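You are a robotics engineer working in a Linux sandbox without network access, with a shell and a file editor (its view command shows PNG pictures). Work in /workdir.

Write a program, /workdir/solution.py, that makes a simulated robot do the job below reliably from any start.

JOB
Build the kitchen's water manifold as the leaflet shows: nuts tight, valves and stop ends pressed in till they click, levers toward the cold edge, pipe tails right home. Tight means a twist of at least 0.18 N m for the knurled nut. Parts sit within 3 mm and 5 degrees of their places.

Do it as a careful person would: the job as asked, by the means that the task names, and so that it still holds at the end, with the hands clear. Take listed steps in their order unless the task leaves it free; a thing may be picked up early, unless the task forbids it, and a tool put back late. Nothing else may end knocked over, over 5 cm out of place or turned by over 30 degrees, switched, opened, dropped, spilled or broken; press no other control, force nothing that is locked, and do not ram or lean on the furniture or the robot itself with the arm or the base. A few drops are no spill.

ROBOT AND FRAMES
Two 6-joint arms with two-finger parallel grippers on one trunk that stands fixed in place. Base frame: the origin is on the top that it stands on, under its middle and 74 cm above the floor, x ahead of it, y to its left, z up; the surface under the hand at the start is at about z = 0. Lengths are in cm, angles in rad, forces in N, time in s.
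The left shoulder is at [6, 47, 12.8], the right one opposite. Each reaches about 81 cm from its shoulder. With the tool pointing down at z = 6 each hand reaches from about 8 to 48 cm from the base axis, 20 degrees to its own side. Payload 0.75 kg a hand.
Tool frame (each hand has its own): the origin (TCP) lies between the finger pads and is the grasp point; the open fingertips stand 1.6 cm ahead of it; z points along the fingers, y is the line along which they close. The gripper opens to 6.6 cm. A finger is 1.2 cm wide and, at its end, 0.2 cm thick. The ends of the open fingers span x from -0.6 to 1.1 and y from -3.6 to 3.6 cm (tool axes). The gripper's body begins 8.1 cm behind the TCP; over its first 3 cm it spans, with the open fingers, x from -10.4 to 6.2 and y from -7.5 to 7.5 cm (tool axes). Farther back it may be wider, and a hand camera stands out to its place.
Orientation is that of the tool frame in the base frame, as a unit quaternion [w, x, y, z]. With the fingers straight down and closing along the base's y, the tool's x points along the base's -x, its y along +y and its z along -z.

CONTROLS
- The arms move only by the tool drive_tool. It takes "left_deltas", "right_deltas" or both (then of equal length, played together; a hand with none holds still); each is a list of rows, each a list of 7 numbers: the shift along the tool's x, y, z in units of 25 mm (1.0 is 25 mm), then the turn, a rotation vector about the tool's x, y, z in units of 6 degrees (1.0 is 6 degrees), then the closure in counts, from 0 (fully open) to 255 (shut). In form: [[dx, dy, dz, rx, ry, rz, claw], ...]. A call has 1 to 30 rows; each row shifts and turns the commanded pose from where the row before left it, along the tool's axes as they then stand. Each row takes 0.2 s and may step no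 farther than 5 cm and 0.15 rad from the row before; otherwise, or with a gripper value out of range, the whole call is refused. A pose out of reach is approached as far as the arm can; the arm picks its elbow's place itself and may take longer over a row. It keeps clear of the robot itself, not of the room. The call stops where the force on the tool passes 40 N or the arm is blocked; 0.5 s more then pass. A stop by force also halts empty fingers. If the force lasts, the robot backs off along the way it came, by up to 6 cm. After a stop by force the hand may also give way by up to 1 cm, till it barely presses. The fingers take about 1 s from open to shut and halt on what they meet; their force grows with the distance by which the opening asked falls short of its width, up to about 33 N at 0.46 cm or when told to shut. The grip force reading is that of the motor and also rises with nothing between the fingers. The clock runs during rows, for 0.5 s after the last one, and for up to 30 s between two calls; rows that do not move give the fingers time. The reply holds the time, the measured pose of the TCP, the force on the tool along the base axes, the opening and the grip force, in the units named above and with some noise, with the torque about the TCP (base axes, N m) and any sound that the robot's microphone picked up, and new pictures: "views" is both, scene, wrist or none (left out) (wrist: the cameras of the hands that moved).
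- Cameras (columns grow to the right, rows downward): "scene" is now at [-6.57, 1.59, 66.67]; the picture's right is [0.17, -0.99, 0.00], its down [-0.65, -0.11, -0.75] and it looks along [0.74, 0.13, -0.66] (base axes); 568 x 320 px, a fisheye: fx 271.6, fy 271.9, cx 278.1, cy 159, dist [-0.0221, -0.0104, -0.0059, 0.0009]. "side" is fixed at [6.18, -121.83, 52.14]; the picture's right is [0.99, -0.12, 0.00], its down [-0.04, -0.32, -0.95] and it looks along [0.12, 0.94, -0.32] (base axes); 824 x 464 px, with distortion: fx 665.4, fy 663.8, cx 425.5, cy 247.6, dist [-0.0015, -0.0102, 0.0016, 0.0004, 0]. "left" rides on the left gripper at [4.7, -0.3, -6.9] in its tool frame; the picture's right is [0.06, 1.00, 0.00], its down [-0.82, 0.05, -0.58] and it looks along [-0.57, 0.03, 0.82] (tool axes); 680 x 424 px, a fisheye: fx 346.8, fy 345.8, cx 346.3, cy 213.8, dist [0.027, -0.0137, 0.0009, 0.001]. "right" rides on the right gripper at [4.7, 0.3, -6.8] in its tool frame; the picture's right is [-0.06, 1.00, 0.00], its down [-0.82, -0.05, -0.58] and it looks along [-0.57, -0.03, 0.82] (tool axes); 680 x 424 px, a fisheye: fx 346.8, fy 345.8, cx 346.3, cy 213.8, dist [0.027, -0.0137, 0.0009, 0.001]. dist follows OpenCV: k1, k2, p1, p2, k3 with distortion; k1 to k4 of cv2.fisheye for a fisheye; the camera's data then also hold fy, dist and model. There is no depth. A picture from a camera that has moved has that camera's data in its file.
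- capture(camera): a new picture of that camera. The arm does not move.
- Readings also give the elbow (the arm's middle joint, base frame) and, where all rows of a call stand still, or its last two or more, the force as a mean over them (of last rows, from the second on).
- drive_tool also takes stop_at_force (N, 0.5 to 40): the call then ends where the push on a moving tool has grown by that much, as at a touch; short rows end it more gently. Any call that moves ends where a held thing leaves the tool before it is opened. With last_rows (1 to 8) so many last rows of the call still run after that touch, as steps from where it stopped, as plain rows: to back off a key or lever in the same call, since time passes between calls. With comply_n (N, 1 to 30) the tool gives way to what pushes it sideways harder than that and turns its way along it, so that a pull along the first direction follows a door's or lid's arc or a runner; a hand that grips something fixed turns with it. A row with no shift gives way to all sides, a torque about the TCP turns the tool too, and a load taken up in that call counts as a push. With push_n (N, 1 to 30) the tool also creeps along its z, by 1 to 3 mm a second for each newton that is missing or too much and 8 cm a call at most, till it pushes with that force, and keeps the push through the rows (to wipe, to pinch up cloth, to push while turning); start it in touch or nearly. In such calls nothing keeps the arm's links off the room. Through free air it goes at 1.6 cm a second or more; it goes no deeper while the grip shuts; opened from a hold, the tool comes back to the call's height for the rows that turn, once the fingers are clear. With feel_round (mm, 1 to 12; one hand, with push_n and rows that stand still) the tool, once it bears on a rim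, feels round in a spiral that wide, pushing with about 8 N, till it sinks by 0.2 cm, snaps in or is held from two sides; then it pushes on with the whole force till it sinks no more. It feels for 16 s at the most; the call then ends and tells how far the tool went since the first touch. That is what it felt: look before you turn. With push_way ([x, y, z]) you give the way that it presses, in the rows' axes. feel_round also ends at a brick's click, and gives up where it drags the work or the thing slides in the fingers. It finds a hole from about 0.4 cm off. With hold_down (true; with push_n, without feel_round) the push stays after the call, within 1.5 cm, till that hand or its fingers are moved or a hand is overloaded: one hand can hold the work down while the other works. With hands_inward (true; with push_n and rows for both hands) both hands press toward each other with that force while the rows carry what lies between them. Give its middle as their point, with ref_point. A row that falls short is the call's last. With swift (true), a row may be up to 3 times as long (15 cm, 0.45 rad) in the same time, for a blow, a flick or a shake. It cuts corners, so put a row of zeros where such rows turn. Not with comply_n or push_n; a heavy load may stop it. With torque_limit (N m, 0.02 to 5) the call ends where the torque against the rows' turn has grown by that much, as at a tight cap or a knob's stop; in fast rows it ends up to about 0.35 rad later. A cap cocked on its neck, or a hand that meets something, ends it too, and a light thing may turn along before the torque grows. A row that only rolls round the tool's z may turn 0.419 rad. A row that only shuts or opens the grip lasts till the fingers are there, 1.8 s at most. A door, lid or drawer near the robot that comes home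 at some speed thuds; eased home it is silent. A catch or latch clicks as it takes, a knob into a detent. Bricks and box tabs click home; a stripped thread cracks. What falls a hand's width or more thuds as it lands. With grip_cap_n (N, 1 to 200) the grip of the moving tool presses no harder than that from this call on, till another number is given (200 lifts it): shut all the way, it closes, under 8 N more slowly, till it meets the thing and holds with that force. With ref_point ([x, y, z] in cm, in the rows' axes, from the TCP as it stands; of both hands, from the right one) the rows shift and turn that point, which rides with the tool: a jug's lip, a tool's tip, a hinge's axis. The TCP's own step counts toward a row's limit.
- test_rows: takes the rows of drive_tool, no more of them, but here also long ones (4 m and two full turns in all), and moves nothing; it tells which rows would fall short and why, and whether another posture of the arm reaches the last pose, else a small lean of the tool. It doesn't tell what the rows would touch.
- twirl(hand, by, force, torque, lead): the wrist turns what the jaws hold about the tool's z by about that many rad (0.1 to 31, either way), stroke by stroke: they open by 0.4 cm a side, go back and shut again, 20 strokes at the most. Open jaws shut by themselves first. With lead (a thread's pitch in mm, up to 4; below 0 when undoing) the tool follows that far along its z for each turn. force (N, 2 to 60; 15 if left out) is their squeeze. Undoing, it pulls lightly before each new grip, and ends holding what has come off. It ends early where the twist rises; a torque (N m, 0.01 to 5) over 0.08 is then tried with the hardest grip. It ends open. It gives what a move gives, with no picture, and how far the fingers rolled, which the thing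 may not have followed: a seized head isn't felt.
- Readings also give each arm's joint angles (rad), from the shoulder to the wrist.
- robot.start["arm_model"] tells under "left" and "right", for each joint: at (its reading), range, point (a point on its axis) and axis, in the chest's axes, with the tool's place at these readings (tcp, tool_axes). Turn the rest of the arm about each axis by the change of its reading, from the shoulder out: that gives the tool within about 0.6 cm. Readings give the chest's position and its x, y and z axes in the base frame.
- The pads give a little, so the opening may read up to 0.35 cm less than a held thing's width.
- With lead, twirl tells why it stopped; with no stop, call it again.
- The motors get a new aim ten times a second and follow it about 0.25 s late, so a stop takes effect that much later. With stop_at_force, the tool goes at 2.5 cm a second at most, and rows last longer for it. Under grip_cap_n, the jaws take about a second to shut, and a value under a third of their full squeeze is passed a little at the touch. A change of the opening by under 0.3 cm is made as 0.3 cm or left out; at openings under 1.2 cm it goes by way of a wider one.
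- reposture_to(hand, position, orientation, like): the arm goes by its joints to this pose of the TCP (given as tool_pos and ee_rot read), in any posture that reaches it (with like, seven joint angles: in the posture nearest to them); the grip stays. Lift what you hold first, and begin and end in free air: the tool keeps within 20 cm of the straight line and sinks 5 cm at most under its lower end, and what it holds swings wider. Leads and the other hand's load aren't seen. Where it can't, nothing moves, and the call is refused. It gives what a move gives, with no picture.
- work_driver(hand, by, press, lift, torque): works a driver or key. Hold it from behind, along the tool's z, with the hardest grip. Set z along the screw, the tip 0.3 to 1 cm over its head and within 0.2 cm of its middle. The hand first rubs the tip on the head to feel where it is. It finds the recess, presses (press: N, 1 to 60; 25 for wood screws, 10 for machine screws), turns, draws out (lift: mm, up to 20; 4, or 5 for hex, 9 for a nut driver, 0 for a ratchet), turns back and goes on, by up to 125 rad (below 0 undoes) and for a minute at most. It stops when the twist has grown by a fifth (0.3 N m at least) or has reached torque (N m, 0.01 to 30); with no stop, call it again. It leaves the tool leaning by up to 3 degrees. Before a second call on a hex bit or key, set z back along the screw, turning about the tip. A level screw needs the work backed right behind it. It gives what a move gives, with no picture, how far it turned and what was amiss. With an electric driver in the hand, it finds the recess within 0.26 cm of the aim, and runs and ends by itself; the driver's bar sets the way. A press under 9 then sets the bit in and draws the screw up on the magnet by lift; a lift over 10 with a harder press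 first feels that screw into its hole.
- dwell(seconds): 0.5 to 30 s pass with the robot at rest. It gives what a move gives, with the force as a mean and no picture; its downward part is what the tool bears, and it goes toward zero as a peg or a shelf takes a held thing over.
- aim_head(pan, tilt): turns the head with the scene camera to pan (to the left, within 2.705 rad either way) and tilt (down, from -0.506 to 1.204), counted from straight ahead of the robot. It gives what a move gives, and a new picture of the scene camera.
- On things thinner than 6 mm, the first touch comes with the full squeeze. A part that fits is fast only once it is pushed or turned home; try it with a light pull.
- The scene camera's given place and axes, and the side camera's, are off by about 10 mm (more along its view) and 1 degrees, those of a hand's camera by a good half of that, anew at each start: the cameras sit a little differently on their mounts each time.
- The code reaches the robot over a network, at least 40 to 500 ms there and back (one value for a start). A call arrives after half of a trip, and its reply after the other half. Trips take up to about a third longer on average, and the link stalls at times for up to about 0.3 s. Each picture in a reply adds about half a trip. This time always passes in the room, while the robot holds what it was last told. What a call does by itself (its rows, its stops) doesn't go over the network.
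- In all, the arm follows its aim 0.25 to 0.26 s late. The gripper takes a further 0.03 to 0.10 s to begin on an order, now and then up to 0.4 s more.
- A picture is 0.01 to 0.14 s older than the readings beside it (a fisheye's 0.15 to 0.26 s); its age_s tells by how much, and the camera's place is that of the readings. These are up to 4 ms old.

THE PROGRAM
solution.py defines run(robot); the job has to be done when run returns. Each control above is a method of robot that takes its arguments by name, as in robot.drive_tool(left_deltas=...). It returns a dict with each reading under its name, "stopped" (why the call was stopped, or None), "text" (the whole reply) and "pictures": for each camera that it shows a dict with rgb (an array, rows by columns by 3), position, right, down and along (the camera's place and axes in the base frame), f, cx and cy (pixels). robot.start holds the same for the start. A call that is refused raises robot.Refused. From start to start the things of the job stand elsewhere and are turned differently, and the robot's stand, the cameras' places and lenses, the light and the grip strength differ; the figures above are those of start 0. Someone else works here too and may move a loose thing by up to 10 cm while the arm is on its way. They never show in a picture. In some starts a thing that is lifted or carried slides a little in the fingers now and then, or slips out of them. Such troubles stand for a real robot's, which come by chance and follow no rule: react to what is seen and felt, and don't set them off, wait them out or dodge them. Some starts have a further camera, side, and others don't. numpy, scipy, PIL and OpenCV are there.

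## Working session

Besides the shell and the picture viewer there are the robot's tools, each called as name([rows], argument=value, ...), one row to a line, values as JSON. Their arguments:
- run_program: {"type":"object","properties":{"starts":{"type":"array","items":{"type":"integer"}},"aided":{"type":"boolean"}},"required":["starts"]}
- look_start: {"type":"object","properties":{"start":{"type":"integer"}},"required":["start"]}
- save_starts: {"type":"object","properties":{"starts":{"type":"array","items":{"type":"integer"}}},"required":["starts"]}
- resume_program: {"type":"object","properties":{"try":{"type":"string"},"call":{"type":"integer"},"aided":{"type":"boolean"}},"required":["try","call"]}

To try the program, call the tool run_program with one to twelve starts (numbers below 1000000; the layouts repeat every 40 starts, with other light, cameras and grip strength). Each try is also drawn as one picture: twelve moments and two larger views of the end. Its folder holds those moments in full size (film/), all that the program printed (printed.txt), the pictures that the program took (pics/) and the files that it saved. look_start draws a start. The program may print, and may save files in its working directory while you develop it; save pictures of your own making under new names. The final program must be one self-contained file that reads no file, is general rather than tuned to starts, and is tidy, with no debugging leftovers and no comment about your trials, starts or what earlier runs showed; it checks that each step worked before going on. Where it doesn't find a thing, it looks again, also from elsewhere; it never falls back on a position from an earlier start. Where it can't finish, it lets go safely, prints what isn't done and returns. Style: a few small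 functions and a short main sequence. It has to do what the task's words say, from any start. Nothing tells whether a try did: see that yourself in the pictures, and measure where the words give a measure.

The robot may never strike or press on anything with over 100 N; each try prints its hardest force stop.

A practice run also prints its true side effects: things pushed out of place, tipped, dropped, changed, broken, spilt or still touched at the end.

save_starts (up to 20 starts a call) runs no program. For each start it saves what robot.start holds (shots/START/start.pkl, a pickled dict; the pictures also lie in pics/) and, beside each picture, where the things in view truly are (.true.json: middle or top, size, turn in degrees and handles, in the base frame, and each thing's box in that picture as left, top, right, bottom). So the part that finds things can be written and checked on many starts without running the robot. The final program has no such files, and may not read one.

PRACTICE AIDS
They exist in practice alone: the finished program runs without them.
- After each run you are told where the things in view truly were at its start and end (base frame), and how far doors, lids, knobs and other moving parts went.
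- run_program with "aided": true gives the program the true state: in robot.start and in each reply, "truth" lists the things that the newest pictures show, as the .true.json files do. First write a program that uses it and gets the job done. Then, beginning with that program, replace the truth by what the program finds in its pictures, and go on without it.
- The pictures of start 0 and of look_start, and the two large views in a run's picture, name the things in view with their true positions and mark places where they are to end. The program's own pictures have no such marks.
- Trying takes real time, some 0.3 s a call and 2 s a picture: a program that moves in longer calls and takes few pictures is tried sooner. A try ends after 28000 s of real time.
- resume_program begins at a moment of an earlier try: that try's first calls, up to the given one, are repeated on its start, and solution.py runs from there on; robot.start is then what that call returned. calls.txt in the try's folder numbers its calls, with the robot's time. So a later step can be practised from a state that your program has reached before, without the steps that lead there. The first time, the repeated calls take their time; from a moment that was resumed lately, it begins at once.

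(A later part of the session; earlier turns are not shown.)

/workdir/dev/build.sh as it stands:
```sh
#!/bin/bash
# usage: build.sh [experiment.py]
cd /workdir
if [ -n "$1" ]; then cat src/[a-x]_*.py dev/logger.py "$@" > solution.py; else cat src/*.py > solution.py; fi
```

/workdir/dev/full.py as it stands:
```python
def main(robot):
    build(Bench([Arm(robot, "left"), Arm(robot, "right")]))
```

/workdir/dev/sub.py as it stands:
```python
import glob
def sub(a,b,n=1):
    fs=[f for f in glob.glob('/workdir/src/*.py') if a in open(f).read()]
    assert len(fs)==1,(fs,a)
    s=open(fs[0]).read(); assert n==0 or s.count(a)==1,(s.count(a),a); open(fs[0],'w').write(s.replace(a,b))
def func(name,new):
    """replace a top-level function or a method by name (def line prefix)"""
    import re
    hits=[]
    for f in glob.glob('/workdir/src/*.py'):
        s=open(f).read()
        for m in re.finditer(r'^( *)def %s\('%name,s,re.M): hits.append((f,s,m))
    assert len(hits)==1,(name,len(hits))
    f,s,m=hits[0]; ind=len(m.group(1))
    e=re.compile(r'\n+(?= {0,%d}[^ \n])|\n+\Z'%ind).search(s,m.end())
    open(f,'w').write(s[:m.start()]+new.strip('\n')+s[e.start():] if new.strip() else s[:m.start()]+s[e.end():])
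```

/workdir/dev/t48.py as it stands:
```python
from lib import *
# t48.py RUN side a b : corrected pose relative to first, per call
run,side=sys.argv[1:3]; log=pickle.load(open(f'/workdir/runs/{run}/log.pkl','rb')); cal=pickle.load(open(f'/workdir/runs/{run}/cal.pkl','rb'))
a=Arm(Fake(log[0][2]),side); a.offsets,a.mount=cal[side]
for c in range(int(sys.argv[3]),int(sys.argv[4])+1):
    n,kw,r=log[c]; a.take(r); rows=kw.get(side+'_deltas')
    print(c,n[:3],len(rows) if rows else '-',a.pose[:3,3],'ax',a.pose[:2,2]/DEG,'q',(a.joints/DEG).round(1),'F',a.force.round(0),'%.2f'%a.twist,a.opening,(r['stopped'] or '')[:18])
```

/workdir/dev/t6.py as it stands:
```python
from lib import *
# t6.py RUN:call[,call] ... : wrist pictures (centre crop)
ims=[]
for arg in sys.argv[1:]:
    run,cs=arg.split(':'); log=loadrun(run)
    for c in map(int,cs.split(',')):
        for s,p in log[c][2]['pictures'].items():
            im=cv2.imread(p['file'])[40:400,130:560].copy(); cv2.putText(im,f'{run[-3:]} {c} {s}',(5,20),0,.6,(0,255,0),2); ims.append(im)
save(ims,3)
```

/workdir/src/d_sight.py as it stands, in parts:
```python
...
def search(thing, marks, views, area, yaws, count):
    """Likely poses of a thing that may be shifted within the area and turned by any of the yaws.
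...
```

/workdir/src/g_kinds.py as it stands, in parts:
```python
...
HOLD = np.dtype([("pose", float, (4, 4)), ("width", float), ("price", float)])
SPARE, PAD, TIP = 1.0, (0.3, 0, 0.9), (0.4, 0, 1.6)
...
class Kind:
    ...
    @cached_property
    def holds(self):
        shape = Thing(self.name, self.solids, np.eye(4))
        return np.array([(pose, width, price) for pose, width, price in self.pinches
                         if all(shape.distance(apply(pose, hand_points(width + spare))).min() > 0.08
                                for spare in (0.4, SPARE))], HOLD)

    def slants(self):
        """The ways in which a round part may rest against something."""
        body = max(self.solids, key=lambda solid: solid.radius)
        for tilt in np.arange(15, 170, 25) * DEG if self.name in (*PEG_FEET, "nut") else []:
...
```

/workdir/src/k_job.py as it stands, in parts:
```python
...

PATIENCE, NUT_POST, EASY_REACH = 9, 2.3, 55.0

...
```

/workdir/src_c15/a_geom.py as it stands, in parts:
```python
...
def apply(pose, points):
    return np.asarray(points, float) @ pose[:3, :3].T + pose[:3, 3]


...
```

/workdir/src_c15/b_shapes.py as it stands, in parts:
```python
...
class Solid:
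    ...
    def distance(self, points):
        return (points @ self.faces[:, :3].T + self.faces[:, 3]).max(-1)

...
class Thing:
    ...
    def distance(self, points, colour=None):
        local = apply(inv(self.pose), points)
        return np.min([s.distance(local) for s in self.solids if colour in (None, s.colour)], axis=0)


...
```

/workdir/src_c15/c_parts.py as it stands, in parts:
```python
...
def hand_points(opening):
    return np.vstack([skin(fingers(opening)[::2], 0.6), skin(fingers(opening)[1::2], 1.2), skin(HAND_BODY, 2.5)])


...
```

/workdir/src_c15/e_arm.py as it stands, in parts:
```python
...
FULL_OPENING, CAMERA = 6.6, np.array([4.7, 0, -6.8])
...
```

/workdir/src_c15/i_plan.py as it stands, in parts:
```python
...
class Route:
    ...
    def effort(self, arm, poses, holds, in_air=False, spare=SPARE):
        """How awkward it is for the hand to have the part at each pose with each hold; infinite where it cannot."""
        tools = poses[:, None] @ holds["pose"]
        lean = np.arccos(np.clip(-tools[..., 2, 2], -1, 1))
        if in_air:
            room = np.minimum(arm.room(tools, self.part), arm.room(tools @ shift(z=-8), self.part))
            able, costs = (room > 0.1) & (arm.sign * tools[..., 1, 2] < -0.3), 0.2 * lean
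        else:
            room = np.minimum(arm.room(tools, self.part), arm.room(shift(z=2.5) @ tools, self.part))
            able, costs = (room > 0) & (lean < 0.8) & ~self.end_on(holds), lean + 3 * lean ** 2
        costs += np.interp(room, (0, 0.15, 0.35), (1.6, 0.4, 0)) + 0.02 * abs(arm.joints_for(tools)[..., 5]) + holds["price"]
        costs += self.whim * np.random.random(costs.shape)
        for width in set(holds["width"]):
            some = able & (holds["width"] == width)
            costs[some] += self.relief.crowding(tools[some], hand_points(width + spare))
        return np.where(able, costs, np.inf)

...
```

```bash
cd /workdir/dev; cat > _e.py <<'EOF'
from sub import *
func('holds','''
    def holds(self):
        """The pinches in which the part is clear of the hand and not right before its camera."""
        shape = Thing(self.name, self.solids, np.eye(4))
        return np.array([(pose, width, price) for pose, width, price in self.pinches
                         if shape.distance(apply(pose, CAMERA)) > 1.5
                         and all(shape.distance(apply(pose, hand_points(width + spare))).min() > 0.08
                                 for spare in (0.4, SPARE))], HOLD)
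''')
sub('''        costs += self.whim * np.random.random(costs.shape)
''','''        costs += self.whim * np.random.random(costs.shape)
        if "manifold" in self.part.name:  # The shoulder cannot lift its weight from far out.
            costs += np.interp(norm(tools[..., :2, 3] - arm.shoulder[:2], axis=-1), (57, 65), (0, 4))
''')
sub("PATIENCE, NUT_POST, EASY_REACH = 9,","PATIENCE, NUT_POST, EASY_REACH = 12,")
EOF
python3 _e.py; grep -nE "^(6[3-9][0-9]|7[0-9][0-9]) " ../runs/039_start282/notes.txt | grep -E "plan|spot|STOP|MISHAP|gripped|settle|held" | cut -c1-170 | head -40; python3 t48.py 039_start282 right 648 656 | cut -c1-150; python3 t6.py 039_start282:646,647,648,649,650
```

```text
498:630   poke 22.0 [-0.06 -0.09  0.1 ] [ 2.3 10.7 17.9] False held
499:631   poke 25.0 [-0.04 -0.07 -0.03] [ 1.6  9.2 25. ] True held
510:640 plan blue valve 6.85 right lean 72.58 [22.  0. 22.] True
513:645   spot blue valve 0.77 136 [ 0.02  0.21  0.43 -0.04  0.28  0.05]
515:645   replan [2.11] [7.85]
516:645 plan blue valve 12.59 right lean 72.58 [22.  0. 22.] True
518:648   spot blue valve 0.84 135 [ 0.11 -0.13 -0.19 -0.05  0.04  0.05]
520:650   settle [-0.   -0.25  0.07] [-0.24  0.23 -0.36 -0.16 -0.33  0.  ] [0. 0. 0. 0. 0. 0.]
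521:653   settle [ 0.05  0.03 -0.02] [ 0.33 -0.17  0.04  0.07  0.07  0.4 ] [-0.14  0.23 -0.21 -0.1  -0.2   0.  ]
522:654   STOP stopped in row 6 (right hand): the force on the tool passed its limit  [ 13.54 -32.84   2.51]
523:654 MISHAP the right arm met something 
571:710 plan blue valve 10.39 right lean 41.31 [32.  0. 22.] True
573:713   spot blue valve 0.86 88 [-0.15  1.31 -2.35  0.07  0.05  0.09]
574:713   replan [7.79] [9.48]
575:713 plan blue valve 10.75 right lean 58.65 [32.  0. 22.] True
577:716   spot blue valve 0.89 128 [ 0.11  0.61 -0.72 -0.04  0.09  0.07]
579:718   settle [-0.02 -0.02  0.09] [-0.17 -0.27  0.19 -0.01 -0.71  0.13] [0. 0. 0. 0. 0. 0.]
580:719   STOP stopped in row 6 (right hand): the force on the tool passed its limit  [ 13.74 -32.8    2.54]
581:719 MISHAP the right arm met something 
629:775 plan blue valve 11.02 right lean 25.7 [22.  0. 22.] True
631:778   spot blue valve 0.72 88 [0.27 1.14 0.44 0.04 0.28 0.06]
632:778   replan [7.91] [9.75]
633:778 plan blue valve 12.13 right lean 44.34 [22.  0. 22.] True
635:781   spot blue valve 0.9 76 [-1.61  1.88 -2.57 -0.1  -0.06  0.08]
637:783   settle [ 0.08 -0.24  0.08] [ 0.07  0.27 -0.37 -0.05 -0.21  0.37] [0. 0. 0. 0. 0. 0.]
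638:786   settle [ 0.01  0.07 -0.04] [ 0.07 -0.3   0.21 -0.05 -0.09  0.37] [ 0.04  0.27 -0.22 -0.03 -0.12  0.  ]
639:789   gripped 1.38 [ 0.23 -0.26 -0.31 -0.09  0.17 -0.44] [ 0.16 -0.2  -0.43 -0.08  0.15 -0.43] [-1.6 -1.7 -0.1]
641:793   held 0.85 121 [-0.98  1.41 -2.41  0.02 -0.02  0.23]
646:799   settle [ 0.08  0.01 -0.25] [ 0.12 -0.27 -0.07  0.2  -0.1   0.16] [0. 0. 0. 0. 0. 0.]
648 dri 9 [  8.68 -30.38   8.61] ax [ 33.65 -18.03] q [111.5  -7.3 138.3 -24.4  84.1  59.2] F [ 4. -7. -1.] 0.04 5.07 
649 dri 2 [  8.6  -30.3    8.63] ax [ 33.77 -17.86] q [111.7  -7.3 138.2 -24.4  84.1  59.5] F [ 2. -2. -1.] 0.02 3.57 
650 dri 6 [ 12.45 -32.61   4.04] ax [ 33.88 -18.39] q [104.3  -4.  147.8 -30.1  71.   61.3] F [-2.  1.  6.] -0.03 3.57 
651 rep - [ 11.84 -31.95   4.72] ax [ 33.47 -17.95] q [105.2  -4.8 146.1 -28.9  72.7  60. ] F [ 2. -1. -6.] -0.00 3.57 
652 rep - [ 12.29 -32.22   4.18] ax [ 33.59 -18.24] q [104.2  -3.9 147.  -29.8  71.3  60.7] F [-2.  0.  4.] 0.00 3.57 
653 rep - [ 12.5  -32.33   3.95] ax [ 33.59 -18.25] q [103.7  -3.6 147.4 -30.3  70.6  60.9] F [-1.  2.  4.] 0.02 3.57 
654 dri 6 [ 13.54 -32.84   2.51] ax [ 33.62 -17.97] q [101.5  -1.6 149.7 -32.8  66.   62.2] F [-5.  1. 10.] -0.05 3.44 stopped in row 6 (
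655 rep - [ 13.54 -32.84   2.52] ax [ 33.65 -17.93] q [101.5  -1.6 149.7 -32.9  66.1  62.2] F [-5.  0.  8.] -0.03 3.44 
656 dri - [ 13.55 -32.84   2.53] ax [ 33.65 -17.93] q [101.5  -1.7 149.7 -32.9  66.1  62.1] F [-4.  0.  7.] 0.02 3.46 
```

View /workdir/out/a.png

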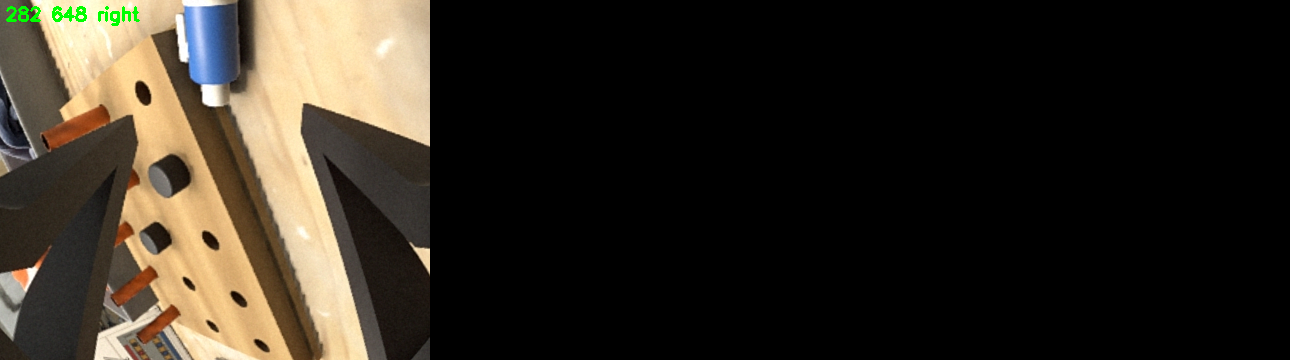

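```bash
cd /workdir/dev; export OMP_NUM_THREADS=1; (timeout 560 python3 t42.py 039_start{282,284,290,296,299,300,301,314}:f 2>&1 | cut -c1-260 > /tmp/o1.txt) & timeout 560 python3 plan40.py 34 0 5 9 21 13 27 38 2>&1 | cut -c1-250; wait; cat /tmp/o1.txt
```

```text
34 14s hot:7.0l8 col:0.8l8 cla:1.1l16 nut:4.3l6 red:0.8r8 blu:3.6rHl8 sto:1.7r16 pip:1.1r16 pip:0.9r8
0 20s col:3.8l16 red:1.1l16 blu:1.4l16 red:3.0r24 blu:1.2r16 red:1.0r16 blu:3.2rHl0 pip:2.0l24 pip:3.1rSl8 pip:3.1rSl8 pip:1.5r16 pip:1.4r16
5 6s red:0.8r8 red:0.8r8 red:0.8r8 blu:2.6rHl0 sto:0.8r8 pip:1.1r16 pip:1.1r16 pip:1.1r16
9 19s col:1.2l8 red:1.4r16 blu:1.6r16 blu:3.8rHl0 sto:2.8rSl8 sto:2.8rSl8 pip:1.5r16 pip:1.4r16
21 9s nut:2.4l4 blu:1.2r16 blu:1.0r8 blu:3.5rHl0 pip:2.0r24 pip:1.2r16 pip:1.1r8
13 26s col:2.7l24 red:1.1l16 blu:1.4l16 red:3.1rSl16 blu:2.8rHl0 red:1.0r16 pip:2.0l24 pip:3.1rSl8 pip:3.1rSl8 pip:2.1r24 pip:1.3r16 pip:0.9r8
27 8s red:2.5r24 blu:1.8r16 blu:3.7rHl0 pip:2.0r24 pip:1.7r16 pip:0.7r8
38 9s hot:0.8l8 red:1.4r16 red:1.2r16 red:1.2r16 blu:3.6rHl8 sto:3.2r32 pip:2.0r24 pip:1.7r16 pip:1.3r16
039_start282 65 63s was {} now {} [('red valve', [17.1, -4.0, 1.1], np.float64(0.87), np.float64(0.0)), ('blue valve', [14.8, -34.4, 1.1], np.float64(0.58), np.float64(0.0))]
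039_start284 64 60s was {} now {} []
039_start290 66 61s was {} now {} [('nut', [44.6, 15.8, 1.1], np.float64(0.66), np.float64(1.0))]
039_start296 66 62s was {} now {} []
Traceback (most recent call last):
  File "/workdir/dev/t42.py", line 25, in <module>
    B,W=survey_at(run,c); t0=time.process_time(); B.recognise(W)
        ~~~~~~~~~^^^^^^^
  File "/workdir/dev/t42.py", line 8, in survey_at
    B=bench(run,prev[-1] if prev else c,W); B.fixtures.append(Thing('b',TRAY_AND_LEAFLET,B.rack.pose)); B.failures=int(bool(prev))
  File "/workdir/dev/t10.py", line 5, in bench
    d=pickle.load(open(f'/workdir/runs/{run}/ck{ck}.pkl','rb'))
                  ~~~~^^^^^^^^^^^^^^^^^^^^^^^^^^^^^^^^^^^^^^^^
FileNotFoundError: [Errno 2] No such file or directory: '/workdir/runs/039_start299/ck66.pkl'
```

```bash
cd /workdir; rm -rf src_c16; cp -r src src_c16; dev/build.sh dev/full.py; python3 -c "import ast;ast.parse(open('solution.py').read())"
```

```text
(no output)
```

run_program(starts=[320,321,323,325,326,327,328,329,331,332,333,335])

```text
start 320: the simulator could not run this start; take another

start 321: the program ran to its end; ended at 3027 s after 1315 calls; force stops 0; side effects: none; picture: runs/043_start321/film.png
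truly, at the start (base frame, cm): manifold wall plate middle [24.9, 11.1, 2.7], turned -171.0 degrees; hot manifold middle [27.5, 40.1, 3.4], turned -90.0 degrees; cold manifold middle [21.3, 50.5, 3.2], turned 83.0 degrees; pipe tail middle [26.0, -27.0, 4.3], turned 178.0 degrees; pipe tail middle [25.8, -32.4, 4.3], turned 178.0 degrees; pipe tail middle [32.8, -11.0, 4.3], turned 178.0 degrees; pipe tail middle [32.7, -16.4, 4.3], turned 178.0 degrees; pipe tail middle [32.5, -21.8, 4.3], turned 178.0 degrees; pipe tail middle [32.4, -27.2, 4.3], turned 178.0 degrees; bridge clamp middle [34.7, 53.7, 1.1], turned -96.0 degrees; bridge clamp middle [41.7, 49.4, 1.1], turned 120.0 degrees; red stem valve middle [19.5, -10.6, 4.2], turned -92.0 degrees; red stem valve middle [19.3, -16.0, 4.2], turned -92.0 degrees; red stem valve middle [19.2, -21.4, 4.2], turned -92.0 degrees; stop end middle [19.6, -26.8, 2.7], turned 178.0 degrees; blue stem valve middle [22.5, -39.6, 1.1], turned -62.0 degrees
truly, at the end (base frame, cm): manifold wall plate middle [24.8, 11.3, 2.7], turned -171.0 degrees; hot manifold middle [26.9, 7.6, 3.6], turned -171.0 degrees; cold manifold middle [25.7, 15.4, 3.5], turned -171.0 degrees; pipe tail middle [32.4, 8.5, 11.8], turned 156.0 degrees; pipe tail middle [22.9, 7.0, 11.8], turned -168.0 degrees; pipe tail middle [31.0, 16.4, 11.8], turned -173.0 degrees; pipe tail middle [26.5, 15.5, 11.8], turned 65.0 degrees; pipe tail middle [21.7, 14.8, 11.8], turned 64.0 degrees; pipe tail middle [27.7, 7.7, 11.8], turned -167.0 degrees; bridge clamp middle [14.0, 9.5, 3.8], turned 99.0 degrees; bridge clamp middle [35.4, 13.0, 3.8], turned 99.0 degrees; red stem valve middle [32.3, 9.0, 7.3], turned -172.0 degrees; red stem valve middle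 [22.8, 7.5, 7.3], turned -172.0 degrees; red stem valve middle [27.6, 8.3, 7.3], turned -171.0 degrees; stop end middle [18.2, 6.2, 5.8], turned 147.0 degrees; blue stem valve middle [21.6, 15.3, 7.3], turned -170.0 degrees
Trying again: the clamp does not go in
The manifold is built.
calls 1315 cpu 492

start 323: the program ran to its end; ended at 4556 s after 1650 calls; force stops 0; side effects: none; picture: runs/043_start323/film.png
truly, at the start (base frame, cm): manifold wall plate middle [33.4, 3.8, 2.7], turned -86.0 degrees; hot manifold middle [32.5, 35.2, 3.4], turned -90.0 degrees; cold manifold middle [25.7, 35.2, 3.4], turned -90.0 degrees; pipe tail middle [31.5, -32.9, 4.3], turned -180.0 degrees; pipe tail middle [31.5, -38.3, 4.3], turned -180.0 degrees; pipe tail middle [37.9, -16.7, 4.3], turned -180.0 degrees; pipe tail middle [37.9, -22.1, 4.3], turned -180.0 degrees; pipe tail middle [37.9, -27.5, 4.3], turned -180.0 degrees; pipe tail middle [37.9, -32.9, 4.3], turned -180.0 degrees; bridge clamp middle [39.5, 41.1, 1.5], turned -90.0 degrees; bridge clamp middle [46.2, 42.1, 1.5], turned -112.0 degrees; red stem valve middle [24.5, -16.7, 4.2], turned -90.0 degrees; red stem valve middle [24.5, -22.1, 4.2], turned -90.0 degrees; red stem valve middle [24.5, -27.5, 4.2], turned -90.0 degrees; stop end middle [25.1, -32.9, 2.7], turned -180.0 degrees; blue stem valve middle [22.9, -47.3, 1.1], turned -92.0 degrees
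truly, at the end (base frame, cm): manifold wall plate middle [33.4, 3.8, 2.7], turned -86.0 degrees; hot manifold middle [37.2, 5.7, 3.5], turned -86.0 degrees; cold manifold middle [29.3, 5.1, 3.6], turned -86.0 degrees; pipe tail middle [29.2, 5.8, 11.8], turned 16.0 degrees; pipe tail middle [29.5, 1.1, 11.8], turned 172.0 degrees; pipe tail middle [28.8, 10.6, 11.8], turned -112.0 degrees; pipe tail middle [37.1, 6.3, 11.8], turned -126.0 degrees; pipe tail middle [36.8, 11.1, 11.8], turned -35.0 degrees; pipe tail middle [37.5, 1.7, 11.8], turned -90.0 degrees; bridge clamp middle [32.6, 14.5, 3.8], turned 4.0 degrees; bridge clamp middle [34.1, -7.0, 3.8], turned 4.0 degrees; red stem valve middle [36.6, 6.3, 7.3], turned -85.0 degrees; red stem valve middle [37.0, 1.6, 7.3], turned -86.0 degrees; red stem valve middle [36.3, 11.1, 7.3], turned -86.0 degrees; stop end middle [29.9, -3.7, 5.8], turned -132.0 degrees; blue stem valve middle [29.0, 1.1, 7.3], turned -86.0 degrees
Trying again: the hot manifold has slid in the fingers
Trying again: no pipe is to be had
Trying again: no pipe is to be had
Trying again: no pipe is to be had
Trying again: no pipe is to be had
Trying again: no pipe is to be had
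Trying again: no pipe is to be had
Trying again: no pipe is to be had
Trying again: no pipe is to be had
Trying again: the pipe has slid in the fingers
Trying again: the plate is not where it was
The manifold is built.
calls 1650 cpu 1130

start 325: the program ran to its end; ended at 2511 s after 1065 calls; force stops 0; side effects: none; picture: runs/043_start325/film.png
truly, at the start (base frame, cm): manifold wall plate middle [22.9, 4.5, 2.7], turned -19.0 degrees; hot manifold middle [32.1, 34.6, 3.4], turned 91.0 degrees; cold manifold middle [24.8, 40.7, 3.3], turned -82.0 degrees; pipe tail middle [31.5, -32.9, 4.3], turned -180.0 degrees; pipe tail middle [31.5, -38.3, 4.3], turned -180.0 degrees; pipe tail middle [37.9, -16.7, 4.3], turned -180.0 degrees; pipe tail middle [37.9, -22.1, 4.3], turned -180.0 degrees; pipe tail middle [37.9, -27.5, 4.3], turned -180.0 degrees; pipe tail middle [37.9, -32.9, 4.3], turned -180.0 degrees; bridge clamp middle [39.5, 41.1, 1.5], turned -90.0 degrees; bridge clamp middle [44.9, 41.1, 1.5], turned -90.0 degrees; red stem valve middle [24.5, -16.7, 4.2], turned -90.0 degrees; red stem valve middle [24.5, -22.1, 4.2], turned -90.0 degrees; red stem valve middle [24.5, -27.5, 4.2], turned -90.0 degrees; stop end middle [25.1, -32.9, 2.7], turned -180.0 degrees; blue stem valve middle [26.2, -44.2, 1.4], turned 79.0 degrees
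truly, at the end (base frame, cm): manifold wall plate middle [22.9, 4.7, 2.7], turned -19.0 degrees; hot manifold middle [22.7, 9.0, 3.6], turned -19.0 degrees; cold manifold middle [20.1, 1.5, 3.5], turned -19.0 degrees; pipe tail middle [17.5, 10.8, 11.8], turned -123.0 degrees; pipe tail middle [14.8, 3.4, 11.8], turned -123.0 degrees; pipe tail middle [22.0, 9.3, 11.8], turned -118.0 degrees; pipe tail middle [26.6, 7.6, 11.8], turned -64.0 degrees; pipe tail middle [23.9, 0.2, 11.8], turned -141.0 degrees; pipe tail middle [19.3, 1.7, 11.8], turned -121.0 degrees; bridge clamp middle [33.2, 1.1, 3.8], turned -110.0 degrees; bridge clamp middle [12.7, 8.3, 3.8], turned -109.0 degrees; red stem valve middle [17.3, 10.3, 7.3], turned -19.0 degrees; red stem valve middle [21.8, 8.8, 7.3], turned -20.0 degrees; red stem valve middle [26.4, 7.1, 7.3], turned -19.0 degrees; stop end middle [31.1, 6.1, 5.8], turned 137.0 degrees; blue stem valve middle [23.7, -0.3, 7.3], turned -22.0 degrees
Trying again: no stop end is to be had
Trying again: the pipe has slid in the fingers
The manifold is built.
calls 1065 cpu 450

start 326: the program ran to its end; ended at 2784 s after 1136 calls; force stops 0; side effects: none; picture: runs/043_start326/film.png
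truly, at the start (base frame, cm): manifold wall plate middle [28.6, 7.0, 2.7], turned 7.0 degrees; hot manifold middle [32.5, 35.1, 3.4], turned -90.0 degrees; cold manifold middle [25.7, 35.1, 3.4], turned -90.0 degrees; pipe tail middle [31.5, -32.9, 4.3], turned 180.0 degrees; pipe tail middle [31.5, -38.3, 4.3], turned 180.0 degrees; pipe tail middle [37.9, -16.7, 4.3], turned 180.0 degrees; pipe tail middle [37.9, -22.1, 4.3], turned 180.0 degrees; pipe tail middle [37.9, -27.5, 4.3], turned 180.0 degrees; pipe tail middle [37.9, -32.9, 4.3], turned 180.0 degrees; bridge clamp middle [39.5, 41.1, 1.5], turned -90.0 degrees; bridge clamp middle [47.2, 49.4, 0.7], turned 113.0 degrees; red stem valve middle [24.5, -16.7, 4.2], turned -90.0 degrees; red stem valve middle [24.5, -22.1, 4.2], turned -90.0 degrees; red stem valve middle [24.5, -27.5, 4.2], turned -90.0 degrees; stop end middle [25.1, -32.9, 2.7], turned 180.0 degrees; blue stem valve middle [21.9, -45.4, 1.1], turned -94.0 degrees
truly, at the end (base frame, cm): manifold wall plate middle [28.6, 7.0, 2.7], turned 7.0 degrees; hot manifold middle [26.5, 10.7, 3.5], turned 7.0 degrees; cold manifold middle [27.5, 2.8, 3.5], turned 7.0 degrees; pipe tail middle [21.0, 10.0, 11.8], turned -88.0 degrees; pipe tail middle [25.8, 10.6, 11.8], turned -58.0 degrees; pipe tail middle [22.1, 2.1, 11.8], turned -143.0 degrees; pipe tail middle [31.6, 3.3, 11.8], turned 25.0 degrees; pipe tail middle [26.8, 2.7, 11.8], turned 12.0 degrees; pipe tail middle [30.5, 11.2, 11.8], turned -100.0 degrees; bridge clamp middle [39.4, 8.3, 3.8], turned -82.0 degrees; bridge clamp middle [17.9, 5.7, 3.8], turned 97.0 degrees; red stem valve middle [30.6, 10.7, 7.3], turned 9.0 degrees; red stem valve middle [21.1, 9.5, 7.3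], turned 8.0 degrees; red stem valve middle [25.8, 10.1, 7.3], turned 7.0 degrees; stop end middle [35.3, 11.9, 5.8], turned 79.0 degrees; blue stem valve middle [22.1, 1.6, 7.3], turned 6.0 degrees
Trying again: no stop end is to be had
Trying again: no stop end is to be had
The manifold is built.
calls 1136 cpu 487

start 327: the program ran to its end; ended at 3386 s after 1381 calls; force stops 5, the hardest at 40 N; side effects: none; picture: runs/043_start327/film.png
truly, at the start (base frame, cm): manifold wall plate middle [29.8, 13.3, 2.7], turned -6.0 degrees; hot manifold middle [32.5, 40.1, 3.4], turned -90.0 degrees; cold manifold middle [25.7, 40.1, 3.4], turned -90.0 degrees; pipe tail middle [31.1, -27.8, 4.3], turned 178.0 degrees; pipe tail middle [30.9, -33.2, 4.3], turned 178.0 degrees; pipe tail middle [38.0, -11.8, 4.3], turned 178.0 degrees; pipe tail middle [37.8, -17.2, 4.3], turned 178.0 degrees; pipe tail middle [37.7, -22.6, 4.3], turned 178.0 degrees; pipe tail middle [37.5, -28.0, 4.3], turned 178.0 degrees; bridge clamp middle [39.5, 46.1, 1.5], turned -90.0 degrees; bridge clamp middle [47.8, 50.3, 1.1], turned 147.0 degrees; red stem valve middle [24.7, -11.4, 4.2], turned -92.0 degrees; red stem valve middle [24.5, -16.8, 4.2], turned -92.0 degrees; red stem valve middle [24.3, -22.2, 4.2], turned -92.0 degrees; stop end middle [24.7, -27.6, 2.7], turned 178.0 degrees; blue stem valve middle [27.4, -38.0, 1.1], turned 84.0 degrees
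truly, at the end (base frame, cm): manifold wall plate middle [29.7, 13.3, 2.7], turned -6.0 degrees; hot manifold middle [28.6, 17.4, 3.5], turned -6.0 degrees; cold manifold middle [27.8, 9.5, 3.6], turned -6.0 degrees; pipe tail middle [27.8, 17.5, 11.8], turned -44.0 degrees; pipe tail middle [22.2, 9.9, 11.8], turned 84.0 degrees; pipe tail middle [32.5, 17.2, 11.8], turned 171.0 degrees; pipe tail middle [27.0, 9.4, 11.8], turned -63.0 degrees; pipe tail middle [23.0, 18.0, 11.8], turned -144.0 degrees; pipe tail middle [31.8, 9.0, 11.8], turned -173.0 degrees; bridge clamp middle [40.6, 12.3, 3.8], turned -95.0 degrees; bridge clamp middle [19.0, 14.3, 3.8], turned 84.0 degrees; red stem valve middle [32.5, 16.6, 7.3], turned -7.0 degrees; red stem valve middle [27.8, 16.9, 7.3], turned -4.0 degrees; red stem valve middle [23.0, 17.4, 7.3], turned -6.0 degrees; stop end middle [37.4, 16.6, 5.8], turned -121.0 degrees; blue stem valve middle [22.2, 9.4, 7.3], turned -6.0 degrees
Trying again: the red valve is not home
Trying again: the blue valve is not home
Trying again: the pipe has slid in the fingers
The manifold is built.
calls 1381 cpu 601

start 328: the program ran to its end; ended at 3020 s after 1235 calls; force stops 0; side effects: none; picture: runs/043_start328/film.png
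truly, at the start (base frame, cm): manifold wall plate middle [27.0, 8.0, 2.7], turned -90.0 degrees; hot manifold middle [27.5, 40.1, 3.4], turned -90.0 degrees; cold manifold middle [20.7, 40.1, 3.4], turned -90.0 degrees; pipe tail middle [26.5, -27.9, 4.3], turned 180.0 degrees; pipe tail middle [26.5, -33.3, 4.3], turned 180.0 degrees; pipe tail middle [32.9, -11.7, 4.3], turned 180.0 degrees; pipe tail middle [32.9, -17.1, 4.3], turned 180.0 degrees; pipe tail middle [32.9, -22.5, 4.3], turned 180.0 degrees; pipe tail middle [32.9, -27.9, 4.3], turned 180.0 degrees; bridge clamp middle [33.2, 44.5, 1.5], turned -75.0 degrees; bridge clamp middle [42.1, 54.9, 0.7], turned 127.0 degrees; red stem valve middle [15.1, -3.0, 1.1], turned -176.0 degrees; red stem valve middle [19.5, -17.1, 4.2], turned -90.0 degrees; red stem valve middle [19.5, -22.5, 4.2], turned -90.0 degrees; stop end middle [20.1, -27.9, 2.7], turned 180.0 degrees; blue stem valve middle [18.8, -38.0, 1.3], turned 90.0 degrees
truly, at the end (base frame, cm): manifold wall plate middle [27.0, 8.0, 2.7], turned -90.0 degrees; hot manifold middle [31.0, 9.6, 3.5], turned -90.0 degrees; cold manifold middle [23.0, 9.6, 3.5], turned -90.0 degrees; pipe tail middle [30.9, 10.2, 11.8], turned -45.0 degrees; pipe tail middle [23.0, 5.5, 11.8], turned -165.0 degrees; pipe tail middle [30.9, 15.3, 11.8], turned 176.0 degrees; pipe tail middle [31.0, 5.6, 11.8], turned -3.0 degrees; pipe tail middle [23.0, 15.1, 11.8], turned 25.0 degrees; pipe tail middle [23.0, 10.3, 11.8], turned -160.0 degrees; bridge clamp middle [26.9, -2.9, 3.8], turned 0.0 degrees; bridge clamp middle [26.9, 18.7, 3.8], turned -180.0 degrees; red stem valve middle [30.4, 15.2, 7.3], turned -89.0 degrees; red stem valve middle [30.4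, 5.6, 7.3], turned -89.0 degrees; red stem valve middle [30.4, 10.3, 7.3], turned -89.0 degrees; stop end middle [23.0, 0.7, 5.8], turned -149.0 degrees; blue stem valve middle [22.4, 5.5, 7.3], turned -90.0 degrees
Trying again: the blue valve has slid in the fingers
Trying again: the blue valve is not where it was
The manifold is built.
calls 1235 cpu 526

start 329: the simulator could not run this start; take another

start 331: the simulator could not run this start; take another

start 332: the program ran to its end; ended at 2919 s after 1062 calls; force stops 0; side effects: none; picture: runs/043_start332/film.png
truly, at the start (base frame, cm): manifold wall plate middle [26.1, 7.4, 2.7], turned 12.0 degrees; hot manifold middle [27.5, 40.1, 3.4], turned -90.0 degrees; cold manifold middle [20.7, 40.1, 3.4], turned -90.0 degrees; pipe tail middle [26.5, -27.9, 4.3], turned 180.0 degrees; pipe tail middle [26.5, -33.3, 4.3], turned 180.0 degrees; pipe tail middle [32.9, -11.7, 4.3], turned 180.0 degrees; pipe tail middle [32.9, -17.1, 4.3], turned 180.0 degrees; pipe tail middle [32.9, -22.5, 4.3], turned 180.0 degrees; pipe tail middle [32.9, -27.9, 4.3], turned 180.0 degrees; bridge clamp middle [34.5, 46.1, 1.5], turned -90.0 degrees; bridge clamp middle [42.8, 42.8, 1.1], turned -40.0 degrees; red stem valve middle [19.5, -11.7, 4.2], turned -90.0 degrees; red stem valve middle [19.5, -17.1, 4.2], turned -90.0 degrees; red stem valve middle [19.5, -22.5, 4.2], turned -90.0 degrees; stop end middle [20.1, -27.9, 2.7], turned 180.0 degrees; blue stem valve middle [22.7, -38.6, 1.1], turned 80.0 degrees
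truly, at the end (base frame, cm): manifold wall plate middle [26.1, 7.5, 2.7], turned 12.0 degrees; hot manifold middle [23.7, 11.0, 3.6], turned 12.0 degrees; cold manifold middle [25.3, 3.2, 3.5], turned 12.0 degrees; pipe tail middle [23.0, 10.8, 11.8], turned 171.0 degrees; pipe tail middle [29.3, 4.0, 11.8], turned -129.0 degrees; pipe tail middle [27.6, 12.0, 11.8], turned 172.0 degrees; pipe tail middle [18.3, 9.7, 11.8], turned -13.0 degrees; pipe tail middle [24.6, 3.1, 11.8], turned -49.0 degrees; pipe tail middle [19.9, 2.0, 11.8], turned -126.0 degrees; bridge clamp middle [36.7, 9.7, 3.8], turned -78.0 degrees; bridge clamp middle [15.5, 5.1, 3.8], turned -78.0 degrees; red stem valve middle [27.7, 11.3, 7.3], turned 11.0 degrees; red stem valve middle [23.1, 10.3, 7.3], turned 12.0 degrees; red stem valve middle [18.4, 9.3, 7.3], turned 12.0 degrees; stop end middle [34.0, 5.0, 5.8], turned -48.0 degrees; blue stem valve middle [20.0, 1.5, 7.3], turned 12.0 degrees
Trying again: the blue valve has slid in the fingers
Trying again: the blue valve is not where it was
The manifold is built.
calls 1062 cpu 493

start 333: the program ran to its end; ended at 3015 s after 1201 calls; force stops 0; side effects: none; picture: runs/043_start333/film.png
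truly, at the start (base frame, cm): manifold wall plate middle [30.4, 8.7, 2.7], turned -101.0 degrees; hot manifold middle [27.5, 40.2, 3.4], turned -90.0 degrees; cold manifold middle [18.1, 39.5, 3.4], turned -95.0 degrees; pipe tail middle [26.5, -27.9, 4.3], turned -180.0 degrees; pipe tail middle [26.5, -33.3, 4.3], turned -180.0 degrees; pipe tail middle [32.9, -11.7, 4.3], turned -180.0 degrees; pipe tail middle [32.9, -17.1, 4.3], turned -180.0 degrees; pipe tail middle [32.9, -22.5, 4.3], turned -180.0 degrees; pipe tail middle [32.9, -27.9, 4.3], turned -180.0 degrees; bridge clamp middle [34.7, 38.6, 1.5], turned -104.0 degrees; bridge clamp middle [41.1, 52.8, 1.1], turned -123.0 degrees; red stem valve middle [19.5, -11.7, 4.2], turned -90.0 degrees; red stem valve middle [19.5, -17.1, 4.2], turned -90.0 degrees; red stem valve middle [19.5, -22.5, 4.2], turned -90.0 degrees; stop end middle [20.1, -27.9, 2.7], turned -180.0 degrees; blue stem valve middle [22.7, -41.1, 1.1], turned 86.0 degrees
truly, at the end (base frame, cm): manifold wall plate middle [30.4, 8.7, 2.7], turned -101.0 degrees; hot manifold middle [34.6, 9.6, 3.5], turned -101.0 degrees; cold manifold middle [26.7, 11.0, 3.5], turned -101.0 degrees; pipe tail middle [34.7, 10.2, 11.8], turned -103.0 degrees; pipe tail middle [26.7, 11.6, 11.8], turned -61.0 degrees; pipe tail middle [35.5, 15.1, 11.8], turned 136.0 degrees; pipe tail middle [33.7, 5.4, 11.8], turned -152.0 degrees; pipe tail middle [27.8, 16.4, 11.8], turned 46.0 degrees; pipe tail middle [25.9, 7.0, 11.8], turned 58.0 degrees; bridge clamp middle [32.3, 19.3, 3.8], turned -11.0 degrees; bridge clamp middle [28.3, -2.0, 3.8], turned 169.0 degrees; red stem valve middle [35.0, 15.1, 7.3], turned -100.0 degrees; red stem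 valve middle [34.1, 10.4, 7.3], turned -98.0 degrees; red stem valve middle [33.2, 5.6, 7.3], turned -100.0 degrees; stop end middle [25.0, 2.3, 5.8], turned -170.0 degrees; blue stem valve middle [25.4, 7.1, 7.3], turned -103.0 degrees
Trying again: the cold manifold has slid in the fingers
Trying again: the pipe has slid in the fingers
The manifold is built.
calls 1201 cpu 502

start 335: the program ran to its end; ended at 2451 s after 1025 calls; force stops 0; side effects: none; picture: runs/043_start335/film.png
truly, at the start (base frame, cm): manifold wall plate middle [26.4, 7.5, 2.7], turned -94.0 degrees; hot manifold middle [27.5, 40.1, 3.4], turned -90.0 degrees; cold manifold middle [20.7, 40.1, 3.4], turned -90.0 degrees; pipe tail middle [26.5, -27.9, 4.3], turned 180.0 degrees; pipe tail middle [26.5, -33.3, 4.3], turned 180.0 degrees; pipe tail middle [32.9, -11.7, 4.3], turned 180.0 degrees; pipe tail middle [32.9, -17.1, 4.3], turned 180.0 degrees; pipe tail middle [32.9, -22.5, 4.3], turned 180.0 degrees; pipe tail middle [32.9, -27.9, 4.3], turned 180.0 degrees; bridge clamp middle [32.3, 37.8, 1.5], turned -81.0 degrees; bridge clamp middle [42.1, 49.2, 1.1], turned -54.0 degrees; red stem valve middle [19.5, -11.7, 4.2], turned -90.0 degrees; red stem valve middle [19.5, -17.1, 4.2], turned -90.0 degrees; red stem valve middle [19.5, -22.5, 4.2], turned -90.0 degrees; stop end middle [20.1, -27.9, 2.7], turned 180.0 degrees; blue stem valve middle [20.0, -41.4, 1.1], turned 151.0 degrees
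truly, at the end (base frame, cm): manifold wall plate middle [26.4, 7.5, 2.7], turned -94.0 degrees; hot manifold middle [30.5, 8.8, 3.5], turned -94.0 degrees; cold manifold middle [22.5, 9.3, 3.6], turned -93.0 degrees; pipe tail middle [30.5, 9.4, 11.8], turned -96.0 degrees; pipe tail middle [22.3, 5.3, 11.8], turned 68.0 degrees; pipe tail middle [30.8, 14.5, 11.8], turned -172.0 degrees; pipe tail middle [22.8, 14.8, 11.8], turned -97.0 degrees; pipe tail middle [22.5, 10.0, 11.8], turned -98.0 degrees; pipe tail middle [30.2, 4.7, 11.8], turned 65.0 degrees; bridge clamp middle [27.1, 18.2, 3.8], turned -4.0 degrees; bridge clamp middle [25.7, -3.4, 3.8], turned -4.0 degrees; red stem valve middle [30.3, 14.4, 7.3], turned -94.0 degrees; red stem valve middle [30.0, 9.5, 7.3], turned -93.0 degrees; red stem valve middle [29.7, 4.8, 7.3], turned -93.0 degrees; stop end middle [22.0, 0.5, 5.8], turned -158.0 degrees; blue stem valve middle [21.7, 5.3, 7.3], turned -94.0 degrees
The manifold is built.
calls 1025 cpu 429
```

```bash
cd /workdir; ls runs | grep 043; grep -E "MISHAP|SURVEY|plan pipe|RESULT pipe|replan" runs/043_start323/notes.txt | cut -c1-150; for s in 325 326; do echo == $s; grep -E "MISHAP|SURVEY|plan stop|cand stop" runs/043_start$s/notes.txt | cut -c1-150; done
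```

```text
043_start320
043_start321
043_start323
043_start325
043_start326
043_start327
043_start328
043_start329
043_start331
043_start332
043_start333
043_start335
66 SURVEY missing {'pipe': 6}
79 MISHAP the hot manifold has slid in the fingers 
832 MISHAP no pipe is to be had 
887 SURVEY missing {'pipe': 3}
887 plan pipe 3.17 right lean 31.92 [37.76 10.35  8.21] False
923 RESULT pipe -7.2 4.0 0.83 64 [ 0.09  0.28  0.14 -0.13  0.07 -0.09]
923 plan pipe 1.97 right lean 24.2 [29.7   9.86  8.02] False
957 RESULT pipe -7.2 -4.0 0.77 68 [ 0.69 -0.02 -0.09  0.14 -0.05  0.02]
957 plan pipe 1.99 right lean 24.19 [37.86  5.42  8.16] False
993 RESULT pipe -2.4 4.0 0.8 64 [ 0.28  0.2  -0.26  0.07 -0.04 -0.26]
993 MISHAP no pipe is to be had 
1051 SURVEY missing {'pipe': 2}
1051 plan pipe 0.9 right lean 7.75 [38.18  0.68  8.35] False
1089 RESULT pipe 2.4 4.0 0.87 55 [ 0.   -0.27  0.02  0.03 -0.16  0.2 ]
1089 MISHAP no pipe is to be had 
1145 SURVEY missing {'pipe': 2}
1145 MISHAP no pipe is to be had 
1198 SURVEY missing {'pipe': 2}
1198 MISHAP no pipe is to be had 
1252 SURVEY missing {'pipe': 1}
1252 plan pipe 1.02 right lean 7.91 [30.16  5.01  8.3 ] False
1296 RESULT pipe -2.4 -4.0 0.91 52 [-0.19 -0.32 -0.02  0.19 -0.13  0.07]
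1296 MISHAP no pipe is to be had 
1355 SURVEY missing {'pipe': 1}
1355 MISHAP no pipe is to be had 
1406 SURVEY missing {'pipe': 1}
1406 MISHAP no pipe is to be had 
1464 SURVEY missing {}
1464 plan pipe 0.4 right lean 0.17 [30.22  0.32  8.2 ] False
1474 MISHAP the pipe has slid in the fingers 
1538 SURVEY missing {}
1538 plan pipe 0.16 left lean 0.04 [30.2   0.31  8.14] False
1569 MISHAP the plate is not where it was 
1628 SURVEY missing {}
1628 plan pipe 0.4 right lean 0.25 [30.28  0.3   8.1 ] False
1643 RESULT pipe 2.4 -4.0 0.72 55 [ 0.14 -0.19 -0.03 -0.02 -0.01 -0.11]
== 325
64    cand stop end 0.85 66 [41.32 29.71  1.52] [ 0.04 -0.01  1.  ] [0.1  1.   0.01]
64    cand stop end 0.81 58 [42.4  20.94  1.5 ] [ 0.01 -0.    1.  ] [ 0.14  0.99 -0.  ]
64    cand stop end 0.81 71 [ 25.42 -32.9    2.47] [0.   0.01 1.  ] [ 0.11  0.99 -0.01]
64    cand stop end 0.8 71 [ 25.4  -32.95   2.59] [-0.01 -0.    1.  ] [0.06 1.   0.  ]
64    cand stop end 0.62 68 [ 31.95 -16.67   2.6 ] [-0.    0.01  1.  ] [-0.01  1.   -0.01]
64    cand stop end 0.62 68 [ 31.97 -22.1    2.64] [0.01 0.   1.  ] [ 0.12  0.99 -0.  ]
64    cand stop end 0.61 52 [42.86 20.3   1.8 ] [-0.51  0.86  0.01] [-0.86 -0.51 -0.  ]
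64    cand stop end 0.58 71 [41.59 29.99  1.38] [-0.03 -1.   -0.02] [ 1.   -0.03  0.  ]
64    cand stop end 0.54 54 [42.96 20.18  1.63] [-0.01 -0.02 -1.  ] [ 0.02 -1.    0.02]
64 SURVEY missing {'stop end': 1}
659 plan stop end 1.1 right lean 8.31 [31.54  6.27  4.19] False
703 MISHAP no stop end is to be had 
761    cand stop end 0.89 67 [ 31.93 -27.49   2.64] [-0.   -0.01  1.  ] [-0.08  1.    0.01]
761    cand stop end 0.86 67 [ 31.96 -27.47   2.55] [ 0. -0.  1.] [-0.1   0.99  0.  ]
761 SURVEY missing {}
761 plan stop end 0.03 right lean 0.36 [28.89 -1.3   4.1 ] False
976 MISHAP the pipe has slid in the fingers 
== 326
66    cand stop end 0.99 67 [ 32.18 -27.29   2.78] [ 0. -0.  1.] [-0.06  1.    0.  ]
66    cand stop end 0.92 60 [ 32.27 -27.25   2.65] [0. 0. 1.] [ 0.01  1.   -0.  ]
66    cand stop end 0.85 55 [ 25.97 -32.71   2.16] [0.02 0.01 1.  ] [ 0.04  1.   -0.01]
66    cand stop end 0.83 66 [40.88 23.25  1.51] [-0.   -0.02  1.  ] [0.11 0.99 0.02]
66    cand stop end 0.82 67 [ 25.94 -32.77   2.71] [ 0. -0.  1.] [0.05 1.   0.  ]
66    cand stop end 0.8 66 [46.44 32.93  1.57] [ 0.02 -0.    1.  ] [-0.03  1.    0.  ]
66    cand stop end 0.66 72 [47.26 32.68  2.06] [-0.98  0.2   0.01] [-0.2  -0.98  0.01]
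66    cand stop end 0.54 63 [41.78 22.13  1.19] [-0.72  0.69 -0.  ] [-0.69 -0.72 -0.  ]
66    cand stop end 0.52 64 [47.3  32.45  1.64] [ 0.02  0.01 -1.  ] [-0.06 -1.   -0.01]
66 SURVEY missing {}
674 plan stop end 1.06 right lean 16.12 [36.7   4.29  4.31] False
712 MISHAP no stop end is to be had 
770    cand stop end 0.83 54 [ 25.95 -32.7    2.14] [0.02 0.01 1.  ] [ 0.07  1.   -0.01]
770    cand stop end 0.83 65 [ 25.93 -32.75   2.29] [0.03 0.02 1.  ] [ 0.06  1.   -0.02]
770    cand stop end 0.81 65 [ 25.92 -32.79   2.79] [-0.  0.  1.] [0.03 1.   0.  ]
770 SURVEY missing {}
770 MISHAP no stop end is to be had 
822    cand stop end 1.02 66 [ 25.89 -32.83   2.63] [0.02 0.01 1.  ] [ 0.08  1.   -0.01]
822    cand stop end 1.01 64 [ 25.93 -32.82   2.57] [0. 0. 1.] [ 0.06  1.   -0.  ]
822    cand stop end 0.96 66 [ 25.87 -32.82   2.71] [-0. -0.  1.] [0.07 1.   0.  ]
822 SURVEY missing {}
822 plan stop end 4.9 right lean 0.0 [ 25.85 -16.45   1.2 ] False
852 plan stop end 3.12 left lean 23.95 [35.49 12.24  4.26] False
```

```bash
cd /workdir; for s in 321 323 325 326 327 328 332 333 335; do echo $s $(grep -E "RESULT (blue|red)" runs/043_start$s/notes.txt | python3 -c "
import sys,re
d={}
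for l in sys.stdin:
    m=re.match(r'(\d+) RESULT (\w+) valve (\S+) (\S+) (\S+) (\S+) \[(.*)\]',l); d[m[2][0]+m[3]]=float(m[7].split()[2])
print(' '.join('%s:%.1f'%kv for kv in d.items()))") "|" $(grep twists runs/043_start$s/notes.txt | python3 -c "
import sys,re
print([max(map(float,re.search(r'\[(.*)\]',l)[1].split())) for l in sys.stdin])"); done
```

```text
321 b-7.2:-0.8 b-2.4:-3.0 r-7.2:-1.5 r-2.4:-1.3 r2.4:-2.5 b2.4:1.4 | [0.32, 0.4]
323 r-7.2:2.0 b-7.2:1.2 r-2.4:1.6 r2.4:1.4 b-2.4:1.3 b2.4:-0.5 | [0.39, 0.35]
325 r-7.2:0.2 r-2.4:-0.2 r2.4:1.4 b-7.2:-0.3 b-2.4:1.5 b2.4:-1.3 | [0.37, 0.41]
326 r2.4:1.8 r-2.4:-0.3 r-7.2:1.8 b2.4:0.6 b-2.4:0.8 b-7.2:-0.6 | [0.32, 0.39]
327 r2.4:-0.5 r-2.4:1.5 r-7.2:0.2 b2.4:1.3 b-2.4:-0.2 b-7.2:0.5 | [0.36, 0.39]
328 r-7.2:-0.7 b-7.2:-0.8 r-2.4:0.8 b-2.4:-1.3 r2.4:1.4 b2.4:-1.2 | [0.4, 0.39]
332 r2.4:-1.6 r-2.4:0.1 r-7.2:1.0 b2.4:1.2 b-2.4:0.3 b-7.2:0.7 | [0.37, 0.41]
333 r-7.2:0.9 b-7.2:-1.2 r-2.4:1.1 b-2.4:0.2 r2.4:0.4 b2.4:-2.6 | [0.38, 0.39]
335 r-7.2:-1.4 b-7.2:-1.9 r-2.4:1.4 b-2.4:1.2 r2.4:0.7 b2.4:-0.4 | [0.44, 0.39]
```

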